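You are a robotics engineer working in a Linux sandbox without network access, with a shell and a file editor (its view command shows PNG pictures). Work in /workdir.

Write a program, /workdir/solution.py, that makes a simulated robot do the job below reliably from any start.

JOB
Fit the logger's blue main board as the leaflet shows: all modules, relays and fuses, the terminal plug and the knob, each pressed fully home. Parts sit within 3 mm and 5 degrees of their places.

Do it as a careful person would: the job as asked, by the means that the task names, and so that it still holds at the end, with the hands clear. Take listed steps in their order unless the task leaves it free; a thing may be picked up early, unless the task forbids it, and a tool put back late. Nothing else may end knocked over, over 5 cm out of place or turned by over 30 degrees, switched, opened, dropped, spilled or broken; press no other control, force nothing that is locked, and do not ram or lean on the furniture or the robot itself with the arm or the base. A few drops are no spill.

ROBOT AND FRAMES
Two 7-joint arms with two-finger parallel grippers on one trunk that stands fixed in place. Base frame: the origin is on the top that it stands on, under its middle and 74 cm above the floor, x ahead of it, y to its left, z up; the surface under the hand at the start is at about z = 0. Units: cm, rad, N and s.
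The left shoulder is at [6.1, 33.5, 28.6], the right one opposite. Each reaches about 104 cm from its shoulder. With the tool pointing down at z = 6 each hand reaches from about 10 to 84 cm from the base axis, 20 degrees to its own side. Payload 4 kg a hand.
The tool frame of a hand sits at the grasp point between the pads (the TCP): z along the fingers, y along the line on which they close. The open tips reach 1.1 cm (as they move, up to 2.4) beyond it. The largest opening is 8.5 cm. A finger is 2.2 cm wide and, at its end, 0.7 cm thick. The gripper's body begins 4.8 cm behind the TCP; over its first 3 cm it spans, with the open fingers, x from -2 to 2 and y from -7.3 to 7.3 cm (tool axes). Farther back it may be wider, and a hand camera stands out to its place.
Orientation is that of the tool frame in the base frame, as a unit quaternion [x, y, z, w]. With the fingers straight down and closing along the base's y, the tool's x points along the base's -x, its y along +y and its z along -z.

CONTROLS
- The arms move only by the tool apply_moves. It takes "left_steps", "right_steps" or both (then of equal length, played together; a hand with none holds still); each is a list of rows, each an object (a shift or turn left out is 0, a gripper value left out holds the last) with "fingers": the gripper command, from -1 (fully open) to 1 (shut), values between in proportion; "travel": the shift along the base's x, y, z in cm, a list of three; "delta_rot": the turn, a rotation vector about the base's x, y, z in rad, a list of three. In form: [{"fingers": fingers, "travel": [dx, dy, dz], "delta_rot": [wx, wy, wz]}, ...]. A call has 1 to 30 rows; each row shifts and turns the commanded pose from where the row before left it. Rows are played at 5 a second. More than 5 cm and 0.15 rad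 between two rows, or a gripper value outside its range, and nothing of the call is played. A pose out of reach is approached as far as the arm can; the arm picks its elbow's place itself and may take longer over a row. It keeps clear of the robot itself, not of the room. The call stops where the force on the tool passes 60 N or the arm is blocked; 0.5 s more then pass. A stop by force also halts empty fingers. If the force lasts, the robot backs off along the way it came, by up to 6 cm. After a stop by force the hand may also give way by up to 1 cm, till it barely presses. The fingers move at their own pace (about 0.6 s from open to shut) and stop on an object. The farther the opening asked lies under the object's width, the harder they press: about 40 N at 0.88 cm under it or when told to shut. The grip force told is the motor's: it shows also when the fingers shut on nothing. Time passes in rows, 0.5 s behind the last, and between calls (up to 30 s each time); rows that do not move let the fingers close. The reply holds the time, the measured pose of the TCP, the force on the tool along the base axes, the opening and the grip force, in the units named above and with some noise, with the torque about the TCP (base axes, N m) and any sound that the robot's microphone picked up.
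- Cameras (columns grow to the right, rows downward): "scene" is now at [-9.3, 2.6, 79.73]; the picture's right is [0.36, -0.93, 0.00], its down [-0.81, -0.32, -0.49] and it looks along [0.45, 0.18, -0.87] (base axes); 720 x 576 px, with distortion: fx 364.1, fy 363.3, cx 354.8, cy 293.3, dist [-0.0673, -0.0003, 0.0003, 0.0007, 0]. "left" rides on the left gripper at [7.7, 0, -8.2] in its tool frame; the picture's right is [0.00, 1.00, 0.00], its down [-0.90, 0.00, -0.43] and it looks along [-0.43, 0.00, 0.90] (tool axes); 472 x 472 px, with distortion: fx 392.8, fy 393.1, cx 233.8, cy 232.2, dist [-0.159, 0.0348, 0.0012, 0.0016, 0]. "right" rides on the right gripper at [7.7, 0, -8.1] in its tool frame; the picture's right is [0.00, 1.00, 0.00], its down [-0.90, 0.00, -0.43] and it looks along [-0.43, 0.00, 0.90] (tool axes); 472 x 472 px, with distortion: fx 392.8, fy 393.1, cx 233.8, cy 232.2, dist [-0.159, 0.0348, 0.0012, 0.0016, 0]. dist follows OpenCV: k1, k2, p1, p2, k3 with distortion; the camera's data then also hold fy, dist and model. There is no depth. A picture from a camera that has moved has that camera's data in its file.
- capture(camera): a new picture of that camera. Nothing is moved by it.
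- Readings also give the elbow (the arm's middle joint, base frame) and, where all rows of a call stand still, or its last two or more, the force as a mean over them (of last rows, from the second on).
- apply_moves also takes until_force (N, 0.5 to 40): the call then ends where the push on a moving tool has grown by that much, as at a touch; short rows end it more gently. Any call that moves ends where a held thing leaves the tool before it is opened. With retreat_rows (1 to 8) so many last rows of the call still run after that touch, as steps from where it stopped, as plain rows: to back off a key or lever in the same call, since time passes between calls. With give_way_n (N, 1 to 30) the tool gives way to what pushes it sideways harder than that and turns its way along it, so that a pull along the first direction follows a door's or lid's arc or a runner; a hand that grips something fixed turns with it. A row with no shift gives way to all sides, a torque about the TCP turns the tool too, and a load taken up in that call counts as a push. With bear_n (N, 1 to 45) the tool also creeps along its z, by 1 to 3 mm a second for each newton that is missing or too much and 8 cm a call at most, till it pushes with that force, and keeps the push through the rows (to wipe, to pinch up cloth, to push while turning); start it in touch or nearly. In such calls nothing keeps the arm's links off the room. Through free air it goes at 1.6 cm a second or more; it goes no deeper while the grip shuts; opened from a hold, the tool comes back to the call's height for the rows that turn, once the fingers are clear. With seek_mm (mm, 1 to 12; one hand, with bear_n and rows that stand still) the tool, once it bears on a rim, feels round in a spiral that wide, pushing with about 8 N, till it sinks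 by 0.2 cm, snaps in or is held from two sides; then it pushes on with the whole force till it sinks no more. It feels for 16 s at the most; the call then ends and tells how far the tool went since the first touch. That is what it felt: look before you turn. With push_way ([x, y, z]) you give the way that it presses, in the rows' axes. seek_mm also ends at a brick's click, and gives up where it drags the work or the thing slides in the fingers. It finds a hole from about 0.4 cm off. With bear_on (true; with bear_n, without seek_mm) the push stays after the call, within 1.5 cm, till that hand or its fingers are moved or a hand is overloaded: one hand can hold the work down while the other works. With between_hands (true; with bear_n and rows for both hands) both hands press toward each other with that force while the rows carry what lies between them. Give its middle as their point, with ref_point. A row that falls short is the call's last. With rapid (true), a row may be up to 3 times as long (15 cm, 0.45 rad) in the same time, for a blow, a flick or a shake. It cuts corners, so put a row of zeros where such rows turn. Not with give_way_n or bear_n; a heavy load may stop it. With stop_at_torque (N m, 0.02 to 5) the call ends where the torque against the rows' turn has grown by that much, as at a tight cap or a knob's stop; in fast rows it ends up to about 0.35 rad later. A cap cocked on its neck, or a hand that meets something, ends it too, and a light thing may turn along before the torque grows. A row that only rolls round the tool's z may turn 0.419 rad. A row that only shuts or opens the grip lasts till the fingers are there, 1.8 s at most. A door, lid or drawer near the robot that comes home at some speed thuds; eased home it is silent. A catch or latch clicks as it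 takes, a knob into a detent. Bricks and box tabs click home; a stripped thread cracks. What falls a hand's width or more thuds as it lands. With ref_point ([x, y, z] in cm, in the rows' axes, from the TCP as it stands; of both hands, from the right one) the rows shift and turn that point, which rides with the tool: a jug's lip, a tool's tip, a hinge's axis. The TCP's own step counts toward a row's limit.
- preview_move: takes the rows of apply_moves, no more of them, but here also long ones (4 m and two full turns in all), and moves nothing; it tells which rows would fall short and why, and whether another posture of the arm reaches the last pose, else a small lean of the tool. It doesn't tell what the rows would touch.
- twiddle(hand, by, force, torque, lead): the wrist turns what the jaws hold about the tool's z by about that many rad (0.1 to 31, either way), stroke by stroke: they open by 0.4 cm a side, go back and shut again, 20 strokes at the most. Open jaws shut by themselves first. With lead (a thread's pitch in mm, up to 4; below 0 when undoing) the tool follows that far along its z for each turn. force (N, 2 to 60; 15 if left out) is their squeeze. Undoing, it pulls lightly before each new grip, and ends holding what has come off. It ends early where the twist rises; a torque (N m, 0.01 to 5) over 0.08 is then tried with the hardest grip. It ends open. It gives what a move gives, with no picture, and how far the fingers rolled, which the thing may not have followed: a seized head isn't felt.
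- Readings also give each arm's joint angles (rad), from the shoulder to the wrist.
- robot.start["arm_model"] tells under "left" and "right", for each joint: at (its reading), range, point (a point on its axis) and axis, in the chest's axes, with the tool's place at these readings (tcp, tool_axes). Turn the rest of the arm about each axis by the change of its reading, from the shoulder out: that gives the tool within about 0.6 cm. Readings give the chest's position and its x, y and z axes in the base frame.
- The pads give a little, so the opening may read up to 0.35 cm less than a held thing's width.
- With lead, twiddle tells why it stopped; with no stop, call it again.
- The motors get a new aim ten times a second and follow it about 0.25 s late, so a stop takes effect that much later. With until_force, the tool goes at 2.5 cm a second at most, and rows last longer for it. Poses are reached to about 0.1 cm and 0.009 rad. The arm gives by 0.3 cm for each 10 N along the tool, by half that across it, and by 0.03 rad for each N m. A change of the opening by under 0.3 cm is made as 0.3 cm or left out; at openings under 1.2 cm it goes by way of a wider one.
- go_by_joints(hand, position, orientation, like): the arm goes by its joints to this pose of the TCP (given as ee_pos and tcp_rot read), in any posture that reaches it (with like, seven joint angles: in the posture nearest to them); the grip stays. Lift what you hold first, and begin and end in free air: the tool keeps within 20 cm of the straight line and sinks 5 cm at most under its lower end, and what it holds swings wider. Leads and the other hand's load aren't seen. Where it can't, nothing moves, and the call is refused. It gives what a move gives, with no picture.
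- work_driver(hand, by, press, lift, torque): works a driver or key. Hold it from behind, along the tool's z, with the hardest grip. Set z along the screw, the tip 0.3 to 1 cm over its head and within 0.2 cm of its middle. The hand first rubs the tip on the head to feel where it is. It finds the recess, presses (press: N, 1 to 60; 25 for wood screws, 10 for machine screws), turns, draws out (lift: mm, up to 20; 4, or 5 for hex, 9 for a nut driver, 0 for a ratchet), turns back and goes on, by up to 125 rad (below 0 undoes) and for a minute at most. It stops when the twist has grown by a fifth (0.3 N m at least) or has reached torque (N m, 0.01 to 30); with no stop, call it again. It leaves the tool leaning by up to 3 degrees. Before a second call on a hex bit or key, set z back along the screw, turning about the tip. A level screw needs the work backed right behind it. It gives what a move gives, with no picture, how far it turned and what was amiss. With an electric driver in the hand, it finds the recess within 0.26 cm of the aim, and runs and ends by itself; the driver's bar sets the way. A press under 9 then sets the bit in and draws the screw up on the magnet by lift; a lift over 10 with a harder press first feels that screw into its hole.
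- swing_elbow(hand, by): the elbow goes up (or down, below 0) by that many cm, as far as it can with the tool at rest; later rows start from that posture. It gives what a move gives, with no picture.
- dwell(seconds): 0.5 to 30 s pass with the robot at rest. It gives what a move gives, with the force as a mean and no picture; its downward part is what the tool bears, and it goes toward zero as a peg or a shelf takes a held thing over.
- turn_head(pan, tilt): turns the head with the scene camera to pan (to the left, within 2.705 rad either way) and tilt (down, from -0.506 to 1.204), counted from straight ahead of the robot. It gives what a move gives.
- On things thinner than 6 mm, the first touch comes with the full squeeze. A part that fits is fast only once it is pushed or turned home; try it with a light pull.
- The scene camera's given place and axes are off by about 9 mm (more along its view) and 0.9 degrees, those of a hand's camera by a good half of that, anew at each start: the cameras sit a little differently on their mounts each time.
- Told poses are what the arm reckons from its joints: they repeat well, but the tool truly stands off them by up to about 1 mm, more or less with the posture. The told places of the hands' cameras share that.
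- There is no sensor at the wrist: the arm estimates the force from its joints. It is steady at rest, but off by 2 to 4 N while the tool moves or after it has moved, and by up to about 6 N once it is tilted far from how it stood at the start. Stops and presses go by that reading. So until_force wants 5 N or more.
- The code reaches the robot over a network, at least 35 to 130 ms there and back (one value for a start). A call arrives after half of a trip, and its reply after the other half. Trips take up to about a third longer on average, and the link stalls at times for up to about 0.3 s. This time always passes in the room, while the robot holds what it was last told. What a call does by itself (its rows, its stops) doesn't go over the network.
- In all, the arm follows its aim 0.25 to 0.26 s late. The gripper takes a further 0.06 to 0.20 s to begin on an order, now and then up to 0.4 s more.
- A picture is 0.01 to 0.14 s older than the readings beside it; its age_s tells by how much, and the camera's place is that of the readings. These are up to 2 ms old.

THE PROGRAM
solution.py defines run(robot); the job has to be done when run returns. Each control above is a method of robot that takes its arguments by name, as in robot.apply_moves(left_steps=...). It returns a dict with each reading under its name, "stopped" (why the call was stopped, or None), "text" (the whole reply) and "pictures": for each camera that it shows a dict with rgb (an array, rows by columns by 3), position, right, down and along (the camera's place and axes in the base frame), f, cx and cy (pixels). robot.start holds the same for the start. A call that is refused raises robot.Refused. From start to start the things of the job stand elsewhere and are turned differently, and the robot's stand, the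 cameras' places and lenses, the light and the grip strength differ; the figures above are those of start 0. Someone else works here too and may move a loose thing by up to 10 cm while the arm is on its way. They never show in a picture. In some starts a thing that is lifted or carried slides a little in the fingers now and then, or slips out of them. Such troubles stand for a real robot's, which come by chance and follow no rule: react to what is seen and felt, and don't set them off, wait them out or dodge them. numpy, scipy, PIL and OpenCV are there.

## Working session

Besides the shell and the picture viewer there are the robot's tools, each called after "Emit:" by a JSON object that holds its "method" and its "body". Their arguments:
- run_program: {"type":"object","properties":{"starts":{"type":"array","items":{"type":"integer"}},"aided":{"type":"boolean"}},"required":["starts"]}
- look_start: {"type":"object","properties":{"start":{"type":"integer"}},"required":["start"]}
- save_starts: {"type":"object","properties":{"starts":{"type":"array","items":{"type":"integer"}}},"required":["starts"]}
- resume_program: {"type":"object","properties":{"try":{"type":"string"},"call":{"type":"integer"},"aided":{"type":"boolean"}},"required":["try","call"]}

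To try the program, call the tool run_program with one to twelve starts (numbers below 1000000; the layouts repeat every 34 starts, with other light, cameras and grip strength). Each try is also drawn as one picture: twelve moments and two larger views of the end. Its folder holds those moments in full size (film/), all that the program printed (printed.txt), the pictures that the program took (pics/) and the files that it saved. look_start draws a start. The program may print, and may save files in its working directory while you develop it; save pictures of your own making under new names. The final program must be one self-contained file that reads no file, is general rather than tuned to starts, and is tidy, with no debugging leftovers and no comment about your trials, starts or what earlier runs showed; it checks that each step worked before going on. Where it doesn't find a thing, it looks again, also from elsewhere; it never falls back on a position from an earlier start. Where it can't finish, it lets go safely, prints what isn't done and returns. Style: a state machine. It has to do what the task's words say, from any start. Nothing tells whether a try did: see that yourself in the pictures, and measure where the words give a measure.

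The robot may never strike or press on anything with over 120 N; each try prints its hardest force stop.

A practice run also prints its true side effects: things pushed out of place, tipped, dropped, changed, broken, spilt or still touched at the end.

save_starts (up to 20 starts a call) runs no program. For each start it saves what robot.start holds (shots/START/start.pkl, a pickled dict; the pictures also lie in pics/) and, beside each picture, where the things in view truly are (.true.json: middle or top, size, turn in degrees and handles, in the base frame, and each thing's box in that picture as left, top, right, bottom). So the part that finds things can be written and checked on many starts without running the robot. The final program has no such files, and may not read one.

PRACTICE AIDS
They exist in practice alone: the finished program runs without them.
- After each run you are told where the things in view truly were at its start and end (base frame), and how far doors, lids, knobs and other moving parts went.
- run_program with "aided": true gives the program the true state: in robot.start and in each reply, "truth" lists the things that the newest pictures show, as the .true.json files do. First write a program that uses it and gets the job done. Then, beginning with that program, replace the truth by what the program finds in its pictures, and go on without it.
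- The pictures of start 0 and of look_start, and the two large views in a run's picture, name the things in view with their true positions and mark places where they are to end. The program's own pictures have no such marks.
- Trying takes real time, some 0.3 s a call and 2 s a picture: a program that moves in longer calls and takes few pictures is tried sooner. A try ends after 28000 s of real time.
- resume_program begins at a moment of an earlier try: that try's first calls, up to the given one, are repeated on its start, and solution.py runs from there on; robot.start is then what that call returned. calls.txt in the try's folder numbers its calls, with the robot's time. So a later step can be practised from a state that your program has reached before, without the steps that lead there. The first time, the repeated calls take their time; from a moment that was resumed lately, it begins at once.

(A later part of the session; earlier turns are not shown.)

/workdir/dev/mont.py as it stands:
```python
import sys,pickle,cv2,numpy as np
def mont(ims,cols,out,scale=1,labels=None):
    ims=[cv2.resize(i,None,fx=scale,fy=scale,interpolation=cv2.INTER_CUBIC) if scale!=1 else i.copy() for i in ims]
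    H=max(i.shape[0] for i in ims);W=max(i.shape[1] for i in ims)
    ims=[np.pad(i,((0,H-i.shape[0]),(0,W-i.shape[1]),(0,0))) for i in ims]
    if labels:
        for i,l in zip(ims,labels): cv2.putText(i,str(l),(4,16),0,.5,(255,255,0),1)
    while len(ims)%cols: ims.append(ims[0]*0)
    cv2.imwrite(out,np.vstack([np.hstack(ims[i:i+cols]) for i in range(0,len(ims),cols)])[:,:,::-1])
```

```bash
cd /workdir && cat dev/replay.py dev/hooks.py dev/show.sh; sh dev/show.sh 021_start1 150 | head -150
```

```text
"""replay.py RUN CALL [STATE]: runs the Job from a checkpoint on the recorded replies"""
import sys,glob;sys.path.insert(0,'/workdir/dev')
from devrun import *
import devrun
from mont import mont
def folder(n): return glob.glob('/workdir/runs/%03d_*'%int(n) if '_' not in str(n) else '/workdir/runs/%03d_start%s'%(int(n.split('_')[0]),n.split('_')[1]))[0]
def readlog(n):
    f=open(folder(n)+'/log.pkl','rb');out=[]
    while True:
        try: out.append(pickle.load(f))
        except EOFError: return out
class Diverged(BaseException): pass
class Fake:
    class Refused(Exception): pass
    def __init__(s,log,n,stop=1e9): s.log=log;s.n=n;s.start=log[0][2];s.stop=stop
    def __getattr__(s,name):
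        def f(**kw):
            s.n+=1
            if s.n>=len(s.log) or s.n>s.stop or s.log[s.n][0]!=name: raise Diverged(s.n,name)
            if isinstance(s.log[s.n][2],str): raise s.Refused(s.log[s.n][2])
            return s.log[s.n][2]
        return f
def job_at(run,call,state=None,stop=1e9,log=None):
    cks=checkpoints(folder(run));n,name,pics,b=[c for c in cks if c[0]<=call and state in(None,c[1])][-1]
    r=Rec(Fake(log or readlog(run),n-cks[0][0],stop-cks[0][0]),False);r.n=n;r.pics=pics;job=loadck(b,r);J[0]=job
    for k,v in World().__dict__.items(): job.world.__dict__.setdefault(k,v)
    return job,name
PICS=[]
after(Rig,'picture',lambda r,*a:PICS.append(r))
def play(run,call,stop=1e9,state=None,log=None):
    job,name=job_at(run,call,state,stop,log)
    if name!='survey': job.survey=getattr(job,name)
    try: job.run()
    except Diverged as e: print('diverged',e)
    return job
if os.path.exists('/workdir/viz/a.png'): os.remove('/workdir/viz/a.png')
def pic_at(job,log,call,first=0):
    """the Picture of a logged capture, and the rig set to that moment"""
    k=call-first;job.rig.reply=next(o for n,kw,o in log[k::-1] if isinstance(o,dict) and 'left_width' in o);job.rig.robot.r.n=k-1
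    return job.rig.picture(log[k][1]['camera'])
def draw(pic,items=(),S=1,crop=None):
    im=cv2.resize(np.clip(pic.rgb,0,255).astype(np.uint8),None,fx=S,fy=S,interpolation=cv2.INTER_CUBIC)
    for m,P,col in items:
        pts=carry(P,m.points);v=(m.boxes.moved(P).grown(-.003).entry(pic.eye,pts-pic.eye).min(1)>1)&pic.shows(pts)
        for p in pic.project(pts[v]): cv2.circle(im,tuple(np.round(((p+.5)*S-.5)*8).astype(int)),4,col,-1,8,3)
    if crop is not None:
        c=(pic.project(np.asarray(crop[0],float))*S).astype(int);h=int(crop[1]*pic.scale(crop[0])*S);im=np.pad(im,((h,h),(h,h),(0,0)));c=np.clip(c,0,pic.size*S);im=im[c[1]:c[1]+2*h,c[0]:c[0]+2*h]
    return im
if __name__=='__main__': play(sys.argv[1],int(sys.argv[2]),int(sys.argv[3]) if len(sys.argv)>3 else 1e9)
EXTRA_STATES=['line_up','approach','overlook']
def sg(s): return 'g%.1f q%.2f s%.2f n%d sc%.2f'%(s.gain,s.quality,s.fit.support,s.fit.count,s.score)
after(World,'place_board',lambda r,w,p:print('   board',r and (pp(r.place),sg(r),tru(BOARD_KIND,r.place))))
LL=[None]
def leaf(r,w,*a):
    if w.leaflet is not LL[0]: print('   leaflet',w.leaflet is not None and pp(w.leaflet));LL[0]=w.leaflet
after(World,'place_leaflet',leaf)
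after(World,'note_changes',lambda r,w,p:w.changes and print('   changes',np.array(w.changes).round(1).tolist(),'pic',rec().pics))
after(None,'calibrate',lambda r,p,f,b,pr:print('   calib sup %.2f'%f[-1].support,difference(r[0],np.eye(4))*(1,1,1,57,57,57),pp(r[1])))
_obs=World.observe
def observe(w,p,busy=None):
    old=list(w.loose);t=time.time();_obs(w,p,busy)
    for x in w.loose:
        if x not in old: print('   + %s %s%s pic %d'%(nm(x.kind),pp(x.place),tru(x.kind,x.place),rec().pics))
    for x in old:
        if x not in w.loose: print('   - %s %s%s pic %d'%(nm(x.kind),pp(x.place),tru(x.kind,x.place),rec().pics))
World.observe=observe
after(World,'measure',lambda r,w,part,p:print('   measure %s %s %s lead %.2f%s pic %d'%(nm(part.kind),pp(r[0].place),sg(r[0]),r[1],tru(part.kind,r[0].place),rec().pics)))
after(World,'settle',lambda r,w,part,*a:print('   settle',part.where,pp(part.place),tru(part.kind,part.place)))
after(World,'confirm',lambda r,w,part,p:print('   confirm',r,pp(part.place),tru(part.kind,part.place),'pic',rec().pics))
after(World,'sight_board',lambda r,w,p:print('   sight_board',None if r is None else difference(inverse(w.board)@r,np.eye(4))*(1,1,1,57,57,57),'sup %.2f n %d'%(LAST[0].support,LAST[0].count)))
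after(World,'height_over_seat',lambda r,w,step,p,*a:print('   height',step,r if r is None else '%.2f'%r,' | '.join('%.2f '%(x.place-w.seat(step))[2,3]+sg(x) for x in EXM[-3:]),'pic',rec().pics))
EXM=[]
after(None,'examine',lambda r,*a,**k:EXM.__setitem__(slice(None),EXM[-2:]+[r]))
LAST=[None]
after(None,'fit_pose',lambda r,*a,**k:LAST.__setitem__(0,r))
def tl(T): return '%d%s'%(np.degrees(np.arccos(np.clip(-T[2,2],-1,1)))+.5,'' if abs(T[2,0])<.05 else 'h' if T[2,0]>0 else 'l')
after(Planner,'plan',lambda m,pl,st,*a:print('   plan',m and '%s w%.2f %s>%s %s %s cost %.1f'%(m.hand,m.width,tl(st.place@m.grip),tl(m.end.place@m.grip),m.end.where,pp(m.end.place),m.cost)))
after(Planner,'tumble',lambda m,pl,st:print('   tumble',m and '%s w%.2f rough %d %s>%s %s fall %.1f lands %.0f'%(m.hand,m.width,m.rough,tl(st.place@m.grip),tl(m.end.place@m.grip),pp(m.end.place),pl.kind.model.solid.moved(m.end.place).bottom(),np.degrees(np.arccos(pl.kind.landing(m.end.place[None,2,:3])[0,2])))))
def rows_log(r,rig,hand,rows,**k):
    j=J[0];s=''
    if j.mover.hold and j.move and j.mover.held_place()[2,3]-j.move.end.place[2,3]<2.2 and np.linalg.norm((j.mover.held_place()-j.move.end.place)[:2,3])<1:
        e=j.move.end.place;print('     #%d rel'%rec().n,difference(inverse(e)@j.mover.held_place(),np.eye(4))*(1,1,1,57,57,57),'F',rig.reply[hand+'_contact_force'],'w',rig.width(hand),'%.0fN'%k['until_force'] if k else '')
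    elif len(rows)==1 and rows[0].get('fingers')==1: print('     #%d shut w %.2f F %s'%(rec().n,rig.width(hand),rig.reply[hand+'_contact_force']))
after(Rig,'rows',rows_log)

def tin(tool,place,model):
    c=carry(place,model.middle);T=[t for t in rec().truth if NAMES.get(t['name'])==nm(J[0].kind)]
    if not T: return ''
    t=min(T,key=lambda t:np.linalg.norm(t['centre']-c));return 'TRUE d%s y%.0f/%.0f t%.0f/%.0f'%(c-t['centre'],t['yaw'],np.degrees(heading(place[:3,0])),t['tilt'],np.degrees(np.arccos(np.clip(place[2,2],-1,1))))
def dd(r,tool,place,model): return difference(inverse(tool)@r.place,inverse(tool)@place,carry(inverse(tool)@place,model.middle))*(1,1,1,57,57,57)
after(None,'fit_held',lambda r,p,m,tool,place:print('   held',dd(r,tool,place,m),'sup %.2f n %d pic %d'%(r.support,r.count,rec().pics),tin(tool,r.place,m)))
after(None,'fit_gripped',lambda r,p,m,tool,place:print('   gripped',dd(r[0],tool,place,m),'sup %.2f n %d marks %d pic %d'%(r[0].support,r[0].count,len(r[1].points),rec().pics),tin(tool,r[0].place,m)))

DROP=eval(os.environ.get('DROP','None'))
DR=np.random.default_rng(int(os.environ.get('SEED','0')));DROPPED={}
_carry=Job.carry
def carry_and_drop(job):
    """practice only: lets the part fall on the way, to exercise the recovery"""
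    if DROP and DROPPED.get(job.step,0)<DROP.get('each',1) and job.step in DROP.get('steps',range(10)) and (job.move.end.where=='board' or not DROP.get('board')):
        DROPPED[job.step]=DROPPED.get(job.step,0)+1;m=job.mover;h=job.move.hand
        way=m.route(h,job.move.postures[1])
        if way:
            qs=np.vstack([between(a,b,.05) for a,b in zip([job.rig.posture(h)]+way,way)])
            P=job.rig.chains[h].forward(qs)[2]@m.hold.offset
            ok=np.arange(1,len(qs))
            if DROP.get('board'): ok=[k for k in ok if np.all(np.abs(carry(inverse(job.world.board),P[k,:3,3])[:2])<(12.5,8))] or ok[-1:]
            m.travel(h,qs[DR.choice(ok)]);print('  ** DROP at',pp(m.held_place()));job.rig.open(h,job.rig.width(h)+1.2)
            job.rig.call('dwell',seconds=1.5);raise Dropped('dropped for practice')
    return _carry(job)
Job.carry=carry_and_drop
#!/bin/sh
grep -v '^   [+-] \|^\[find\|^\[next\|^\[carry\|^\[pick\|^   height\|FORCE$\|^\[recover' runs/$1/log.txt | sed 's/ t [0-9]* real.*//' | cut -c1-${2:-150}
[survey] step None #0 pic 0
   board ('(25.63 3.26 -0.00 y92.8 t0.0)', 'g889.2 q0.88 s0.74 n1305 sc0.81', ' TRUE d[-0.17 -0.14  0.05] y93 t0')
   leaflet (50.00 -17.00 0.00 y-88.9 t0.0)
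   board ('(25.63 3.26 -0.00 y92.8 t0.0)', 'g899.9 q0.89 s0.76 n1338 sc0.83', ' TRUE d[-0.17 -0.14  0.05] y93 t0')
   leaflet (50.00 -17.00 0.00 y-89.1 t0.0)
[calibrate] step None #18 pic 18
   calib sup 0.85 [-0.02  0.08 -1.04 -0.6   0.51  0.16] (26.04 3.27 -0.00 y93.6 t0.0)
   calib sup 0.90 [-0.13  0.29 -0.99 -0.56  0.6  -0.11] (25.84 3.33 -0.00 y93.8 t0.0)
   calib sup 0.87 [-0.11  0.28 -0.98 -0.56  0.58 -0.  ] (25.85 3.32 -0.00 y93.7 t0.0)
   calib sup 0.86 [-0.01  0.31 -0.98 -0.5   0.35  0.39] (25.85 3.33 0.00 y93.3 t0.0)
   calib sup 0.87 [ 0.01 -0.04  0.28 -0.51 -0.14 -0.  ] (25.84 3.22 0.00 y93.6 t0.0)
   calib sup 0.83 [-0.01 -0.11  0.25 -0.32 -0.31  0.68] (25.88 3.40 0.00 y92.8 t0.0)
   calib sup 0.88 [-0.02 -0.13  0.26 -0.35 -0.3   0.56] (25.88 3.40 0.00 y93.0 t0.0)
   calib sup 0.82 [-0.04 -0.13  0.25 -0.35 -0.28  0.49] (25.89 3.39 0.00 y93.0 t0.0)
   calib sup 0.77 [ 0.46 -1.25  0.05 -0.68 -0.39 -0.05] (25.89 3.39 0.00 y93.0 t0.0)
   leaflet (50.50 -17.00 0.00 y-89.1 t0.0)
[take_stock] step None #56 pic 56
[overlook] step 0 #83 pic 83
[inspect] step 0 #87 pic 87
   measure display (23.23 33.96 -0.08 y8.0 t0.1) g110.1 q0.74 s0.78 n890 sc0.76 lead 7.83 TRUE d[ 0.13  0.06 -0.05] y8 t0 pic 96
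   settle table (23.23 33.95 -0.06 y8.0 t0.0)  TRUE d[ 0.13  0.05 -0.03] y8 t0
[plan] step 0 #96 pic 96
   plan right w2.36 0>0 board (22.42 -3.00 2.00 y93.0 t0.0) cost 2.9
[approach] step 0 #97 pic 97
   confirm True (23.22 33.87 -0.17 y7.9 t0.0)  TRUE d[ 0.12 -0.03 -0.13] y8 t0 pic 103
     #107 shut w 2.41 F [-0.1, 0.7, 3.8]
   gripped [-0.07  0.02 -0.   -0.15  0.07  0.17] sup 0.68 n 195 marks 238 pic 108 TRUE d[ 0.06  0.01 -0.13] y8/8 t0/0
[line_up] step 0 #111 pic 108
   held [-0.02  0.03 -0.01  0.31  0.09  0.03] sup 0.73 n 172 pic 112 TRUE d[ 0.1   0.04 -0.18] y93/93 t0/0
   sight_board [-0.07 -0.    0.01 -0.12 -0.02 -0.  ] sup 0.72 n 517
     #113 rel [-0.01 -0.04  1.52  0.14 -0.04  0.16] F [-0.5, 0.6, 2.2] w 2.41 10N
   held [-0.04 -0.01 -0.01 -0.16  0.17  0.01] sup 0.81 n 188 pic 114 TRUE d[ 0.05 -0.03 -0.13] y93/93 t0/0
   sight_board [-0.08  0.02  0.03 -0.15  0.02  0.  ] sup 0.67 n 315
     #115 rel [ 0.03 -0.02  1.04  0.09 -0.16  0.14] F [0.6, 0.8, 2.2] w 2.41 7N
[insert] step 0 #115 pic 114
     #116 heard snap
     #116 rel [ 0.06  0.02 -0.14  0.09 -0.33  0.14] F [0.2, 0.9, 2.0] w 2.41 20N
[verify] step 0 #118 pic 114
   sight_board [-0.11  0.01  0.05 -0.22 -0.06  0.02] sup 0.73 n 473
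[overlook] step 1 #121 pic 121
[inspect] step 1 #159 pic 159
   measure controller (11.89 20.00 -0.12 y-168.7 t0.1) g66.3 q0.62 s0.84 n806 sc0.73 lead 22.27 TRUE d[ 0.09  0.01 -0.14] y-168 t0 pic 165
   settle table (11.88 20.00 -0.05 y-168.7 t0.0)  TRUE d[ 0.08 -0.   -0.07] y-168 t0
[plan] step 1 #165 pic 165
   plan right w1.70 0>0 board (27.63 -3.13 2.00 y93.0 t0.0) cost 2.0
[approach] step 1 #166 pic 166
   confirm True (11.87 19.96 -0.10 y-168.7 t0.0)  TRUE d[ 0.07 -0.04 -0.12] y-168 t0 pic 171
     #175 shut w 1.66 F [0.6, 0.7, 2.4]
   gripped [-0.02 -0.08  0.    0.14 -0.01  0.25] sup 0.74 n 109 marks 130 pic 176 TRUE d[ 0.1  -0.01 -0.13] y-168/-169 t1/0
[line_up] step 1 #179 pic 176
   held [ 0.02  0.14  0.04  0.09 -0.75  0.28] sup 0.91 n 116 pic 180 TRUE d[ 0.03 -0.09 -0.21] y93/93 t1/1
   sight_board [-0.02 -0.01 -0.01 -0.21 -0.01 -0.09] sup 0.72 n 534
     #181 rel [ 0.06  0.01  1.5   0.03 -0.04 -0.25] F [0.4, 0.7, 2.6] w 1.66 10N
   held [-0.02 -0.01 -0.01  0.02  0.09  0.1 ] sup 0.94 n 120 pic 182 TRUE d[ 0.1  -0.11 -0.12] y93/93 t1/0
   sight_board [-0.04 -0.03 -0.02 -0.23  0.14 -0.11] sup 0.62 n 441
     #183 rel [-0.06 -0.02  1.06  0.07  0.2   0.16] F [-0.4, 1.1, 2.4] w 1.66 7N
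[insert] step 1 #183 pic 182
     #184 heard snap
     #184 rel [-0.01  0.02 -0.11  0.24  0.36  0.16] F [1.1, 0.4, 2.7] w 1.66 20N
[verify] step 1 #186 pic 182
   sight_board [-0.09  0.   -0.01 -0.47 -0.04  0.01] sup 0.68 n 529
[overlook] step 2 #189 pic 189
[inspect] step 2 #193 pic 193
   measure driver (33.19 -30.90 -0.06 y-114.5 t0.2) g48.6 q0.70 s0.79 n994 sc0.74 lead 7.52 TRUE d[ 0.09  0.   -0.12] y-114 t0 pic 201
   settle table (33.19 -30.90 -0.04 y-114.6 t0.0)  TRUE d[ 0.09  0.   -0.1 ] y-114 t0
[plan] step 2 #201 pic 201
   plan right w2.00 5l>5l board (22.02 4.59 2.00 y93.0 t0.0) cost 2.4
[approach] step 2 #202 pic 202
   confirm True (33.20 -30.92 -0.09 y-114.6 t0.0)  TRUE d[ 0.1  -0.02 -0.15] y-114 t0 pic 206
     #210 shut w 2.00 F [0.7, 0.9, 2.0]
   gripped [-0.01  0.05 -0.    0.02  0.01  0.06] sup 0.88 n 278 marks 290 pic 211 TRUE d[ 0.07 -0.07 -0.15] y-114/-114 t0/0
[line_up] step 2 #216 pic 211
   held [ 0.02 -0.13  0.01 -0.   -0.11  0.01] sup 0.95 n 265 pic 217 TRUE d[ 0.13 -0.05 -0.18] y93/93 t0/0
   sight_board [-0.05  0.02  0.02 -0.18 -0.05 -0.02] sup 0.75 n 708
     #218 rel [0.01 0.03 1.54 0.03 0.1  0.15] F [0.8, 0.9, 2.2] w 2.0 10N
   held [ 0.01  0.01 -0.01 -0.01 -0.05 -0.02] sup 0.98 n 273 pic 219 TRUE d[ 0.04 -0.06 -0.1 ] y93/93 t0/0
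   sight_board [-0.05  0.03  0.02 -0.18 -0.14 -0.04] sup 0.66 n 357
     #220 rel [0.04 0.   1.08 0.21 0.13 0.19] F [0.7, 0.8, 2.0] w 2.0 7N
[insert] step 2 #220 pic 219
     #221 rel [ 0.06 -0.02  0.67  0.05  0.13  0.19] F [-0.6, -0.1, 2.8] w 2.0 20N
[line_up] step 2 #221 pic 219
     #222 rel [-0.03  0.02  1.85  0.05  0.13  0.19] F [1.3, 1.0, -1.2] w 2.0 
   held [ 0.   -0.01 -0.01  0.   -0.02  0.03] sup 0.98 n 274 pic 223 TRUE d[ 0.07 -0.01 -0.08] y93/93 t0/0
   sight_board [-0.04  0.02  0.02 -0.15 -0.2   0.  ] sup 0.68 n 402
     #224 rel [-0.03  0.03  1.44  0.17  0.16  0.12] F [1.3, 0.9, 3.1] w 2.0 10N
   held [-0.   -0.01 -0.01  0.1   0.   -0.01] sup 0.98 n 270 pic 225 TRUE d[ 0.07 -0.   -0.09] y93/93 t0/0
   sight_board [-0.03  0.01  0.03 -0.18 -0.2  -0.06] sup 0.68 n 356
     #226 rel [ 0.03 -0.    0.98 -0.05  0.18  0.19] F [1.8, 1.7, 1.1] w 2.0 7N
[insert] step 2 #226 pic 225
     #227 rel [ 0.03 -0.01  0.66 -0.05  0.18  0.19] F [0.0, 0.6, 2.7] w 2.0 20N
     #228 rel [ 0.03 -0.01  0.98 -0.05  0.18  0.19] F [0.5, 1.4, -0.5] w 2.0 
     #229 rel [ 0.18  0.01  0.93 -0.05  0.18  0.19] F [0.0, 0.3, 0.9] w 2.0 
     #230 rel [0.23 0.02 0.74 0.11 0.17 0.19] F [1.0, 0.4, 1.9] w 2.0 20N
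     #231 rel [ 0.2   0.01  0.98 -0.05  0.18  0.19] F [1.1, 0.8, 0.5] w 2.0 
     #232 rel [-0.2  -0.03  0.99 -0.06  0.02  0.19] F [0.6, 2.1, 0.3] w 2.0 
     #233 heard snap
     #233 rel [-0.07  0.02 -0.06 -0.06  0.02  0.19] F [-0.6, 2.7, 1.8] w 2.0 20N
[verify] step 2 #235 pic 225
   sight_board [-0.01  0.02  0.04 -0.14 -0.25 -0.04] sup 0.73 n 666
[overlook] step 3 #239 pic 239
[inspect] step 3 #243 pic 243
   measure shunt (27.33 -39.21 -0.08 y160.6 t0.4) g39.2 q0.85 s0.78 n408 sc0.82 lead 4.89 TRUE d[ 0.13 -0.01 -0.11] y161 t0 pic 250
   settle table (27.34 -39.21 -0.03 y160.6 t0.0)  TRUE d[ 0.14 -0.01 -0.06] y161 t0
[plan] step 3 #250 pic 250
   plan right w1.20 10l>10l board (27.24 4.26 2.00 y93.0 t0.0) cost 3.5
[approach] step 3 #251 pic 251
   confirm True (27.31 -39.23 -0.11 y160.7 t0.0)  TRUE d[ 0.11 -0.04 -0.14] y161 t0 pic 254
     #258 shut w 1.18 F [0.7, 1.2, 1.3]
   gripped [-0.01 -0.    0.   -0.13  0.01 -0.04] sup 0.67 n 64 marks 77 pic 259 TRUE d[ 0.09 -0.05 -0.14] y161/161 t0/0
[line_up] step 3 #263 pic 259
   held [-0.03 -0.07 -0.02  0.09  0.06 -0.09] sup 0.96 n 73 pic 264 TRUE d[ 0.11 -0.   -0.15] y93/93 t0/0
   sight_board [-0.01  0.02 -0.02 -0.37 -0.32  0.11] sup 0.75 n 846
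     #265 rel [ 0.02  0.01  1.47 -0.11 -0.1  -0.13] F [1.3, 1.7, 1.2] w 1.18 10N
   held [ 0.02 -0.02  0.01 -0.09 -0.06  0.13] sup 0.93 n 70 pic 266 TRUE d[ 0.1  -0.07 -0.08] y93/93 t1/1
   sight_board [-0.04 -0.01 -0.03 -0.44 -0.23  0.09] sup 0.66 n 626
     #267 rel [-0.01 -0.01  0.98  0.31 -0.17 -0.2 ] F [0.7, 2.2, 1.4] w 1.18 7N
[insert] step 3 #267 pic 266
     #268 rel [ 0.03 -0.01  0.61  0.31 -0.34 -0.28] F [1.7, 0.9, 4.4] w 1.18 20N
[line_up] step 3 #268 pic 266
     #269 rel [ 0.01  0.09  1.84  0.06 -0.09 -0.06] F [-0.3, 1.4, -0.6] w 1.18 
   held [-0.04  0.   -0.02 -0.06  0.1  -0.  ] sup 0.83 n 62 pic 270 TRUE d[ 0.12 -0.05 -0.17] y93/93 t1/0
   sight_board [-0.01  0.   -0.01 -0.39 -0.28  0.15] sup 0.65 n 639
     #271 rel [ 0.04  0.02  1.5   0.09  0.08 -0.27] F [0.2, 0.5, 1.5] w 1.18 10N
   held [ 0.    0.01 -0.   -0.08 -0.01  0.13] sup 0.93 n 70 pic 272 TRUE d[ 0.08 -0.03 -0.12] y93/93 t1/0
   sight_board [-0.01  0.01 -0.01 -0.45 -0.3   0.13] sup 0.68 n 643
     #273 rel [ 0.03  0.    0.93 -0.04  0.17  0.11] F [0.8, 1.2, 1.1] w 1.18 7N
[insert] step 3 #273 pic 272
     #274 heard snap
     #274 rel [ 0.03 -0.02 -0.06 -0.12  0.09  0.1 ] F [1.2, 0.3, 2.1] w 1.18 20N
[verify] step 3 #276 pic 272
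   sight_board [ 0.   -0.01 -0.02 -0.38 -0.28  0.07] sup 0.69 n 895
[overlook] step 4 #279 pic 279
[inspect] step 4 #283 pic 283
   measure relay (20.53 -30.25 0.98 y55.9 t89.3) g61.1 q0.94 s0.83 n303 sc0.89 lead 3.72 TRUE d[ 0.13 -0.04 -0.09] y56 t90 pic 294
   settle table (20.53 -30.25 1.06 y55.8 t90.0)  TRUE d[ 0.13 -0.03 -0.04] y56 t90
[plan] step 4 #294 pic 294
   plan right w2.78 45l>45h board (21.31 10.36 2.00 y93.0 t0.0) cost 6.3
[approach] step 4 #295 pic 295
   confirm True (20.26 -30.08 0.92 y55.9 t90.0)  TRUE d[-0.14  0.13 -0.18] y56 t90 pic 298
     #302 shut w 2.81 F [1.2, 3.2, 1.4]
   gripped [-0.05 -0.02 -0.05  0.1   0.05 -0.19] sup 0.60 n 91 marks 150 pic 303 TRUE d[-0.12  0.17 -0.11] y56/56 t90/90
     #308 go_by_joints STOP stopped (right hand): the held thing left the tool; the commanded pose is now the measured one
  !! SETBACK in carry step 4 #308: it has slipped out of the fingers
[overlook] step 4 #308 pic 303
   changes [[21.0, 19.8, 0.8]] pic 313
[inspect] step 4 #313 pic 313
   measure relay (21.82 -12.38 0.94 y67.1 t89.7) g60.6 q0.81 s0.62 n334 sc0.72 lead 3.55 TRUE d[ 0.1  -0.04 -0.15] y67 t90 pic 321
   settle table (21.82 -12.35 1.07 y67.2 t90.0)  TRUE d[ 0.1  -0.   -0.03] y67 t90
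[plan] step 4 #321 pic 321
   plan right w2.78 25l>65h board (21.31 10.36 2.00 y93.0 t0.0) cost 6.9
```

```bash
cd /workdir && sh dev/show.sh 021_start1 140 | tail -n +151 | grep -v 'sight_board\|confirm True\|settle' | head -230
```

```text
[approach] step 4 #322 pic 322
     #329 shut w 2.81 F [0.5, 2.9, 1.1]
   gripped [-0.05  0.    0.    0.06  0.27  0.19] sup 0.62 n 98 marks 160 pic 330 TRUE d[ 0.02  0.06 -0.14] y67/66 t90/90
  !! SETBACK in carry step 4 #331: no route for the arm
[set_down] step 4 #337 pic 333
   held [ 0.01 -0.1   0.01 -0.11  0.06 -0.09] sup 0.87 n 136 pic 338 TRUE d[ 0.13 -0.17  0.06] y0/0 t0/0
     #339 rel [ 0.01 -0.01  1.8  -0.07  0.28  0.17] F [-0.5, -0.1, 0.4] w 2.81 8N
     #340 rel [ 0.   -0.02  0.35 -0.07  0.28  0.17] F [0.1, 1.1, 2.4] w 2.81 8N
     #341 rel [ 0.03 -0.05  0.03 -0.24  0.1   0.19] F [-0.1, 0.7, 1.8] w 2.81 5N
[inspect] step 4 #343 pic 338
   measure relay (27.99 -28.96 -0.05 y-0.0 t0.6) g49.6 q0.83 s0.62 n256 sc0.73 lead 6.38 TRUE d[ 0.07 -0.06 -0.12] y0 t0 pic 352
[plan] step 4 #352 pic 352
   plan left w2.16 5h>5h board (21.31 10.36 2.00 y93.0 t0.0) cost 2.5
[approach] step 4 #353 pic 353
     #364 shut w 2.18 F [-0.4, -1.9, 1.3]
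   gripped [-0.02  0.08 -0.01 -0.16 -0.01  0.28] sup 0.74 n 96 marks 111 pic 365 TRUE d[ 0.05 -0.11 -0.17] y1/1 t0/0
[line_up] step 4 #368 pic 365
   held [-0.16  0.01  0.04 -0.03 -0.48  0.18] sup 0.92 n 69 pic 369 TRUE d[ 0.12 -0.11 -0.12] y93/93 t0/1
     #370 rel [ 0.01  0.01  1.52  0.17  0.   -0.19] F [-1.2, 0.6, 0.9] w 2.18 10N
   held [-0.03 -0.01 -0.02 -0.    0.01 -0.08] sup 0.87 n 59 pic 371 TRUE d[ 0.05 -0.15 -0.14] y93/93 t1/0
     #372 rel [-0.    0.01  1.02  0.15 -0.09 -0.1 ] F [-0.9, 0.4, 0.7] w 2.18 7N
[insert] step 4 #372 pic 371
     #373 heard snap
     #373 rel [-0.07  0.02 -0.12  0.07 -0.01 -0.1 ] F [-1.7, 1.6, 2.9] w 2.18 20N
[verify] step 4 #375 pic 371
[overlook] step 5 #379 pic 379
[inspect] step 5 #385 pic 385
   measure relay (21.23 21.99 1.01 y-11.1 t90.0) g62.1 q0.87 s0.63 n336 sc0.75 lead 3.40 TRUE d[ 0.06 -0.01 -0.09] y-11 t90 pic 391
[plan] step 5 #391 pic 391
   plan right w2.78 35l>55h board (25.70 10.59 2.00 y93.0 t0.0) cost 7.4
[approach] step 5 #392 pic 392
     #400 shut w 2.81 F [1.6, 1.8, 1.9]
   gripped [-0.08 -0.06 -0.03 -0.25  0.03 -0.11] sup 0.77 n 94 marks 118 pic 401 TRUE d[ 0.12  0.18 -0.11] y-11/-11 t90/90
[line_up] step 5 #405 pic 401
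   held [ 0.32  0.12  0.41  0.04 12.67  0.13] sup 0.95 n 111 pic 406 TRUE d[ 0.66 -0.03 -0.12] y93/93 t0/13
     #407 rel [-0.06 -0.05  1.58  0.13 -0.17 -0.09] F [1.6, 0.0, 1.6] w 2.81 10N
   held [-0.01  0.01 -0.    0.15 -0.05 -0.15] sup 0.88 n 103 pic 408 TRUE d[ 0.61 -0.06 -0.26] y93/93 t13/0
     #409 rel [-0.01  0.06  1.03  0.03 -0.12  0.12] F [2.1, -0.3, 3.6] w 2.81 7N
[insert] step 5 #409 pic 408
     #410 rel [ 0.04 -0.05  0.65 -0.33 -0.19 -0.1 ] F [0.7, 0.0, 3.2] w 2.81 20N
[line_up] step 5 #410 pic 408
     #411 rel [-0.04  0.03  1.9   0.28 -0.16  0.01] F [1.7, -1.3, 1.3] w 2.81 
   held [ 0.   -0.    0.    0.01 -0.02 -0.02] sup 0.88 n 103 pic 412 TRUE d[ 0.63  0.04 -0.35] y93/93 t13/0
     #413 rel [ 0.    0.02  1.47  0.23 -0.15 -0.01] F [1.5, -0.5, 2.2] w 2.81 10N
   held [ 0.01  0.02  0.    0.03 -0.04 -0.  ] sup 0.86 n 101 pic 414 TRUE d[ 0.62 -0.05 -0.26] y93/93 t13/0
     #415 rel [-0.05 -0.07  1.05 -0.22 -0.19  0.02] F [0.7, -1.2, 3.2] w 2.81 7N
[insert] step 5 #415 pic 414
     #416 rel [-0.02 -0.09  0.63 -0.57 -0.01 -0.17] F [1.6, -0.8, 4.1] w 2.81 20N
     #417 rel [ 0.01  0.02  0.94 -0.07 -0.06 -0.28] F [1.1, -1.0, 1.3] w 2.81 
     #418 rel [ 0.2   0.01  0.93 -0.07 -0.06 -0.28] F [2.1, -1.9, 1.7] w 2.81 
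     #419 rel [ 0.22 -0.09  0.65 -0.43 -0.1  -0.38] F [1.4, 0.3, 3.6] w 2.81 20N
     #420 rel [ 0.25  0.01  0.94  0.04 -0.16  0.13] F [1.1, 0.8, 0.9] w 2.81 
     #421 rel [-0.17 -0.03  0.93 -0.07 -0.15  0.13] F [1.6, 1.6, 2.1] w 2.81 
     #422 rel [-0.21 -0.1   0.64 -0.32 -0.08 -0.02] F [1.6, -1.0, 3.0] w 2.81 20N
     #423 rel [-0.22  0.05  0.91  0.15 -0.03 -0.17] F [1.0, -0.4, 1.1] w 2.81 
     #424 rel [ 0.1   0.14  1.01  0.14 -0.09 -0.02] F [1.6, -0.3, 1.0] w 2.81 
     #425 rel [ 0.08  0.24  0.68 -0.47 -0.05 -0.27] F [-0.6, -0.4, 3.3] w 2.81 20N
     #426 rel [ 0.07  0.2   0.97  0.04 -0.07 -0.27] F [0.9, 0.0, 1.6] w 2.81 
     #427 rel [-0.13 -0.22  0.96  0.04 -0.07 -0.27] F [0.0, -0.8, 2.3] w 2.81 
     #428 rel [-0.08 -0.17  0.39 -0.32 -0.07  0.34] F [1.6, -0.2, 3.0] w 2.81 20N
   held [ 0.02 -0.    0.01 -0.02 -0.08  0.01] sup 0.67 n 78 pic 429 TRUE d[ 0.61 -0.01 -0.36] y93/93 t12/0
     #430 rel [-0.03 -0.23  0.32 -0.6  -0.11 -0.15] F [2.1, -2.3, 4.1] w 2.81 28N
   held [-0.02 -0.01 -0.02  0.2   0.04 -0.25] sup 0.86 n 101 pic 431 TRUE d[ 0.61 -0.06 -0.33] y93/93 t12/1
[verify] step 5 #433 pic 431
  !! SETBACK in verify step 5 #441: the part is not home
[overlook] step 5 #441 pic 441
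[inspect] step 5 #448 pic 448
   measure relay (25.03 10.59 1.94 y92.2 t0.6) g48.2 q0.76 s0.63 n263 sc0.70 lead 6.75 TRUE d[ 0.14  0.07 -0.13] y93 t0 pic 456
[plan] step 5 #456 pic 456
   plan left w2.78 1>0 board (25.70 10.59 2.00 y93.0 t0.0) cost 1.3
[approach] step 5 #457 pic 457
   confirm False (25.03 10.59 1.94 y92.2 t0.6)  TRUE d[ 0.14  0.07 -0.13] y93 t0 pic 464
  !! SETBACK in approach step 5 #464: it doesn't show where it was measured
[overlook] step 5 #464 pic 464
[inspect] step 5 #467 pic 467
   measure relay (25.03 10.59 1.93 y92.2 t0.6) g49.4 q0.79 s0.64 n267 sc0.71 lead 6.70 TRUE d[ 0.14  0.07 -0.13] y93 t0 pic 475
[plan] step 5 #475 pic 475
   plan right w2.78 1>0 board (25.70 10.59 2.00 y93.0 t0.0) cost 1.3
[approach] step 5 #476 pic 476
   confirm False (25.03 10.59 1.93 y92.2 t0.6)  TRUE d[ 0.14  0.07 -0.13] y93 t0 pic 481
  !! SETBACK in approach step 5 #481: it doesn't show where it was measured
[overlook] step 5 #481 pic 481
[inspect] step 5 #485 pic 485
   measure relay (25.04 10.59 1.93 y92.1 t0.7) g49.2 q0.79 s0.62 n259 sc0.70 lead 6.80 TRUE d[ 0.14  0.07 -0.14] y93 t0 pic 494
[plan] step 5 #494 pic 494
   tumble right w2.78 rough 0 1>0 (42.00 23.00 0.00 y90.0 t0.0) fall 0.0 lands 0
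[approach] step 5 #495 pic 495
     #505 shut w 2.81 F [1.5, 1.1, 2.5]
   gripped [-0.04 -0.05 -0.01 -0.05  0.05 -0.26] sup 0.90 n 46 marks 49 pic 506 TRUE d[ 0.15 -0.02 -0.16] y93/93 t1/1
[set_down] step 5 #508 pic 506
   held [ 0.01  0.02  0.   -0.07 -0.04  0.11] sup 0.96 n 47 pic 509 TRUE d[ 0.15 -0.04 -0.23] y90/90 t0/0
     #510 rel [-0.05 -0.07  1.72  0.02 -0.01  0.27] F [1.1, -0.1, 2.9] w 2.81 8N
     #511 rel [-0.05 -0.03  0.21  0.02 -0.01  0.27] F [1.1, 2.2, 1.4] w 2.81 8N
     #512 rel [-0.05 -0.06 -0.17  0.02 -0.01  0.27] F [1.9, 1.9, 2.8] w 2.81 5N
[inspect] step 5 #514 pic 509
   measure relay (42.05 22.96 0.01 y90.3 t0.7) g51.7 q0.90 s0.75 n250 sc0.82 lead 7.20 TRUE d[ 0.13 -0.03 -0.06] y90 t0 pic 522
[plan] step 5 #522 pic 522
   board ('(52.73 -27.49 -0.00 y6.4 t0.0)', 'g429.1 q-1.09 s0.28 n520 sc-0.84', ' TRUE d[ 26.93 -30.89   0.05] y93 t0')
   plan left w2.16 0>0 board (25.70 10.59 2.00 y93.0 t0.0) cost 1.4
[approach] step 5 #523 pic 523
     #535 shut w 2.18 F [-3.6, -1.2, 2.8]
   gripped [-0.03 -0.07 -0.    0.44  0.02 -0.02] sup 0.81 n 101 marks 110 pic 536 TRUE d[ 0.07 -0.09 -0.06] y91/91 t0/0
[line_up] step 5 #538 pic 536
   held [-0.   -0.03 -0.   -0.1  -0.02  0.02] sup 0.99 n 108 pic 539 TRUE d[ 0.04 -0.07 -0.05] y93/93 t0/0
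     #540 rel [ 0.04 -0.01  1.51 -0.19 -0.1  -0.24] F [-0.8, 1.1, 1.9] w 2.18 10N
   held [ 0.02  0.03  0.01 -0.03 -0.01  0.  ] sup 0.95 n 105 pic 541 TRUE d[ 0.1  -0.09 -0.03] y93/93 t0/0
     #542 rel [-0.02  0.    1.07 -0.13 -0.05 -0.23] F [-2.2, 1.8, 0.9] w 2.18 7N
[insert] step 5 #542 pic 541
     #543 heard snap
     #543 rel [-0.03  0.    0.01 -0.05  0.03 -0.23] F [-1.6, 0.4, 1.6] w 2.18 20N
[verify] step 5 #545 pic 541
[overlook] step 6 #548 pic 548
[inspect] step 6 #551 pic 551
   measure red fuse (47.96 30.97 0.05 y105.7 t85.2) g16.7 q0.95 s0.82 n292 sc0.89 lead inf TRUE d[ 0.07 -0.07 -0.07] y105 t88 pic 559
[plan] step 6 #559 pic 559
   plan left w1.80 2>2 table (39.33 22.33 0.19 y135.0 t88.4) cost 3.4
[approach] step 6 #560 pic 560
     #569 shut w 1.85 F [-3.5, 0.4, 0.3]
   gripped [-0.05  0.12 -0.01 -0.19 -0.    0.1 ] sup 0.68 n 75 marks 102 pic 570 TRUE d[ 0.06 -0.1  -0.09] y105/105 t88/88
     #572 go_by_joints STOP stopped (left hand): the held thing left the tool; the commanded pose is now the measured one
  !! SETBACK in carry step 6 #572: it has slipped out of the fingers
[overlook] step 6 #573 pic 570
   changes [[40.6, 24.2, 0.8]] pic 576
[inspect] step 6 #580 pic 580
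   measure red fuse (40.07 23.72 0.07 y126.7 t87.2) g16.4 q0.94 s0.85 n281 sc0.90 lead inf TRUE d[ 0.03 -0.11 -0.08] y127 t88 pic 585
[plan] step 6 #585 pic 585
   plan left w1.80 58h>30l board (31.73 -4.91 2.10 y93.0 t0.0) cost 8.3
[approach] step 6 #586 pic 586
     #596 shut w 1.92 F [-1.0, -1.3, 2.9]
   gripped [ 0.02 -0.1   0.02  0.37  0.   -0.45] sup 1.00 n 67 marks 67 pic 597 TRUE d[ 0.08 -0.07 -0.11] y127/127 t88/88
[line_up] step 6 #601 pic 597
   held [ 0.17  0.05  0.06 -0.08  0.92  0.13] sup 0.93 n 62 pic 602 TRUE d[ 0.01 -0.07 -0.07] y94/93 t1/1
     #603 rel [ 0.01 -0.04  1.43 -0.14  0.15 -0.05] F [-1.0, 0.5, 2.9] w 1.92 10N
   held [-0.02 -0.01 -0.01 -0.03 -0.    0.03] sup 0.87 n 58 pic 604 TRUE d[-0.04 -0.01 -0.05] y95/93 t2/1
     #605 rel [-0.03 -0.06  0.95 -0.1   0.24 -0.24] F [-1.1, 2.2, 1.9] w 1.92 7N
[insert] step 6 #605 pic 604
     #606 rel [-0.05  0.15 -0.04 -0.35  0.17 -0.1 ] F [-4.0, 0.8, 3.4] w 1.85 20N
   held [-0.48  0.01 -0.4  -0.1  -8.65  0.16] sup 0.94 n 58 pic 607 TRUE d[ 0.3  -0.06 -0.13] y94/93 t12/10
[line_up] step 6 #607 pic 607
     #608 rel [ 0.04 -0.3   1.76 -8.39  0.01 -0.23] F [0.3, 2.0, -0.5] w 1.85 
   held [ 0.01 -0.02  0.01 -0.03  0.    0.04] sup 0.85 n 51 pic 609 TRUE d[ 0.3  -0.09 -0.25] y94/93 t11/9
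     #610 rel [ 0.03 -0.07  1.37  0.03  0.17  0.13] F [-2.3, 2.5, 1.2] w 1.85 10N
   held [-0.01  0.02 -0.01 -0.04 -0.01  0.04] sup 0.97 n 59 pic 611 TRUE d[ 0.32 -0.08 -0.16] y95/93 t3/1
     #612 rel [ 0.05 -0.07  0.84  0.03  0.02  0.08] F [-2.4, 0.6, 1.0] w 1.85 7N
[insert] step 6 #612 pic 611
     #613 rel [ 0.02 -0.12  0.43 -0.54  0.3   0.26] F [-0.1, 1.4, 2.4] w 1.85 20N
     #614 rel [ 0.04  0.04  0.84  0.02 -0.16 -0.24] F [-1.2, 0.9, -1.9] w 1.85 
     #615 rel [ 0.24  0.01  0.87  0.02 -0.14 -0.12] F [-2.5, -0.1, 0.4] w 1.85 
     #616 rel [ 0.17 -0.01  0.4  -0.45 -0.24 -0.1 ] F [-2.7, 0.4, 1.6] w 1.89 20N
   held [-0.    0.02 -0.13 -0.18  8.76  0.19] sup 0.77 n 43 pic 617 TRUE d[ 0.31 -0.05 -0.2 ] y94/93 t6/8
     #618 rel [ 0.3   0.19  0.83  8.9  -0.36 -0.09] F [-1.2, 1.1, -1.0] w 1.89 
     #619 rel [-0.17 -0.03  0.8  -0.14 -0.29  0.09] F [-1.8, 2.7, 1.9] w 1.89 
     #620 rel [-0.22  0.07  0.57 -0.25 -0.29  0.09] F [-3.9, 2.1, 1.8] w 1.89 20N
     #621 rel [-0.16 -0.08  0.94  0.22 -0.19  0.06] F [-1.5, 0.3, -0.1] w 1.89 
     #622 rel [ 0.11  0.17  0.96  0.22 -0.19  0.06] F [-1.3, 0.1, 0.5] w 1.89 
     #623 rel [ 0.17  0.09  0.59 -0.5  -0.17  0.06] F [-1.5, -0.2, 1.6] w 1.89 20N
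     #624 rel [ 0.17  0.19  0.86  0.11 -0.08  0.03] F [-0.2, 0.7, -0.4] w 1.89 
     #625 rel [-0.05 -0.27  0.84  0.11 -0.08  0.03] F [-3.8, 1.4, 0.1] w 1.89 
     #626 rel [-0.1  -0.13  0.7  -0.15 -0.37  0.23] F [-1.8, 1.0, 3.3] w 1.89 20N
     #627 rel [-0.06 -0.24  0.85 -0.14 -0.26  0.2 ] F [-1.2, 0.6, 1.7] w 1.89 
     #628 rel [-0.08  0.13  0.89 -0.25 -0.26  0.2 ] F [0.7, 1.0, 0.7] w 1.89 
     #629 rel [-0.1   0.07  0.57 -0.5  -0.09 -0.08] F [-0.2, 2.4, 3.0] w 1.85 20N
     #630 rel [-0.1   0.22  0.89  0.11 -0.11 -0.08] F [-1.2, 0.4, 0.4] w 1.85 
     #631 rel [ 0.15 -0.23  0.84  0.11 -0.11 -0.08] F [-3.7, -0.1, 0.8] w 1.85 
     #632 rel [ 0.11 -0.21  0.75 -0.24  0.29  0.05] F [-3.4, -0.4, 2.6] w 1.85 20N
  !! SETBACK in insert step 6 #632: the part does not go into its socket
[set_down] step 6 #639 pic 634
   held [ -0.09   0.16  -0.08  -0.32 -10.63   0.39] sup 0.95 n 52 pic 640 TRUE d[ 0.07  0.01 -0.31] y-46/-45 t74/78
     #641 rel [ 0.07  1.86 -0.04  0.15 -0.13 -0.11] F [-4.1, -0.6, 2.4] w 1.85 8N
     #642 rel [ 0.01  1.04 -0.01 -0.73 -0.01  0.04] F [-4.7, -0.3, 2.8] w 1.85 8N
  !! SETBACK in set_down step 6 #642: something is under the part
[set_down] step 6 #645 pic 644
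   held [ 0.01  0.09  0.01 -0.1   0.01  0.08] sup 0.91 n 48 pic 646 TRUE d[ 0.2  -0.07 -0.35] y-47/-46 t77/80
     #647 rel [-0.03  1.81  0.23  0.04 -0.15 -0.23] F [-4.3, 0.0, 0.5] w 1.85 8N
     #648 rel [-0.08  0.32 -0.    0.04 -0.15 -0.23] F [-3.6, -0.7, 3.2] w 1.85 8N
     #649 rel [-0.01 -0.25 -0.07  0.24 -0.24 -0.05] F [-4.1, -1.9, 6.2] w 1.85 5N
     #650 rel [-0.01 -0.25 -0.06  0.01 -0.22 -0.15] F [-3.1, -1.6, 2.1] w 1.85 
[inspect] step 6 #652 pic 646
   measure red fuse (50.53 23.70 0.12 y-46.9 t88.5) g16.8 q0.96 s0.90 n310 sc0.93 lead inf TRUE d[ 0.04 -0.05 -0.06] y-47 t88 pic 659
[plan] step 6 #659 pic 659
   plan right w1.80 58h>30l board (31.73 -4.91 2.10 y93.0 t0.0) cost 7.5
[approach] step 6 #660 pic 660
     #673 shut w 1.85 F [2.8, -2.3, 4.3]
   gripped [ 0.01  0.09  0.01 -0.41  0.    0.44] sup 0.81 n 83 marks 101 pic 674 TRUE d[ 0.24 -0.01 -0.09] y-48/-47 t89/88
[line_up] step 6 #679 pic 674
   held [-0.08 -0.16 -0.01 -0.04  2.23  0.06] sup 0.95 n 90 pic 680 TRUE d[ 0.21 -0.07 -0.09] y92/93 t1/2
     #681 rel [ 0.02 -0.01  1.32  0.12 -0.24 -0.12] F [1.5, 0.5, 3.9] w 1.85 10N
   held [-0.01  0.   -0.01 -0.03  0.    0.02] sup 0.91 n 86 pic 682 TRUE d[ 0.2  -0.   -0.15] y92/93 t3/1
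     #683 rel [ 0.03  0.01  1.    0.13 -0.21 -0.19] F [1.7, 0.3, 4.4] w 1.85 7N
[insert] step 6 #683 pic 682
     #684 rel [ 0.01  0.02  0.15 -0.49 -0.34 -0.26] F [2.6, -0.4, 4.0] w 1.85 20N
   held [ 0.02 -0.02  0.02  0.05 -0.01 -0.05] sup 0.98 n 56 pic 685 TRUE d[ 0.19 -0.04 -0.08] y92/93 t3/1
     #686 heard snap
     #686 rel [-0.01  0.03  0.11 -0.71 -0.29 -0.35] F [1.7, -0.6, 3.4] w 1.85 28N
[verify] step 6 #688 pic 685
[overlook] step 7 #693 pic 693
[inspect] step 7 #697 pic 697
   measure blue fuse (18.08 27.68 0.09 y-79.5 t88.0) g16.7 q0.97 s0.92 n290 sc0.95 lead inf TRUE d[ 0.05  0.   -0.08] y-79 t88 pic 704
[plan] step 7 #704 pic 704
   plan right w1.80 2>2 table (42.67 14.33 0.19 y-135.0 t88.4) cost 4.6
[approach] step 7 #705 pic 705
     #713 shut w 1.89 F [2.0, 0.3, 1.6]
   gripped [-0.08  0.04 -0.02  0.04  0.02 -0.01] sup 0.62 n 73 marks 107 pic 714 TRUE d[ 0.01 -0.01 -0.19] y-79/-80 t88/88
[set_down] step 7 #716 pic 714
   held [ 0.01 -0.05  0.01 -0.    0.   -0.02] sup 0.81 n 86 pic 717 TRUE d[ 0.08 -0.02 -0.22] y-135/-135 t88/88
     #718 rel [ 0.02  1.75  0.26 -0.02  0.21 -0.1 ] F [0.6, 1.7, 1.9] w 1.85 8N
     #719 rel [-0.02  0.28 -0.02 -0.02  0.21 -0.1 ] F [1.2, 1.0, 2.8] w 1.85 8N
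     #720 rel [-0.02 -0.08 -0.01 -0.02  0.21 -0.1 ] F [1.6, 0.3, 3.3] w 1.85 5N
[inspect] step 7 #722 pic 717
   measure blue fuse (42.85 14.31 0.22 y-135.3 t88.7) g12.1 q0.69 s0.94 n298 sc0.81 lead inf TRUE d[ 0.18 -0.01  0.04] y-135 t88 pic 730
[plan] step 7 #730 pic 730
   plan right w1.80 58h>30l board (31.52 -0.92 2.10 y93.0 t0.0) cost 7.7
[approach] step 7 #731 pic 731
     #740 shut w 1.85 F [-0.9, -0.7, 4.7]
   gripped [ 0.04 -0.03  0.05  0.37 -0.01 -0.36] sup 0.85 n 93 marks 109 pic 741 TRUE d[ 0.15 -0.18 -0.18] y-135/-134 t88/88
[line_up] step 7 #746 pic 741
   held [-0.14 -0.03 -0.03 -0.1   2.25  0.08] sup 0.98 n 104 pic 747 TRUE d[ 0.26 -0.05 -0.17] y95/93 t0/2
     #748 rel [ 0.01 -0.01  1.36  0.21  0.08  0.17] F [1.3, 0.6, 4.3] w 1.85 10N
   held [-0.   -0.01  0.   -0.01  0.01  0.01] sup 0.96 n 100 pic 749 TRUE d[ 0.3  -0.04 -0.14] y95/93 t3/1
     #750 rel [ 0.05  0.    0.97  0.11  0.3  -0.01] F [1.2, -0.1, 3.4] w 1.85 7N
[insert] step 7 #750 pic 749
     #751 rel [-0.05 -0.02  0.19 -0.23 -0.18 -0.47] F [2.4, -0.6, 4.6] w 1.85 20N
   held [-0.01  0.02 -0.   -0.05  0.02  0.05] sup 0.96 n 72 pic 752 TRUE d[ 0.22 -0.07 -0.14] y94/93 t4/1
     #753 rel [-0.03 -0.01  0.18 -0.36 -0.4  -0.2 ] F [1.0, -0.2, 4.5] w 1.85 28N
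   held [-0.01 -0.01 -0.01 -0.04  0.02  0.04] sup 0.93 n 69 pic 754 TRUE d[ 0.22 -0.08 -0.14] y94/93 t4/1
[verify] step 7 #756 pic 754
[press] step 7 #760 pic 760
     #763 shut w 0.00 F [1.0, 0.6, 2.8]
     #765 heard snap
[verify] step 7 #766 pic 760
```

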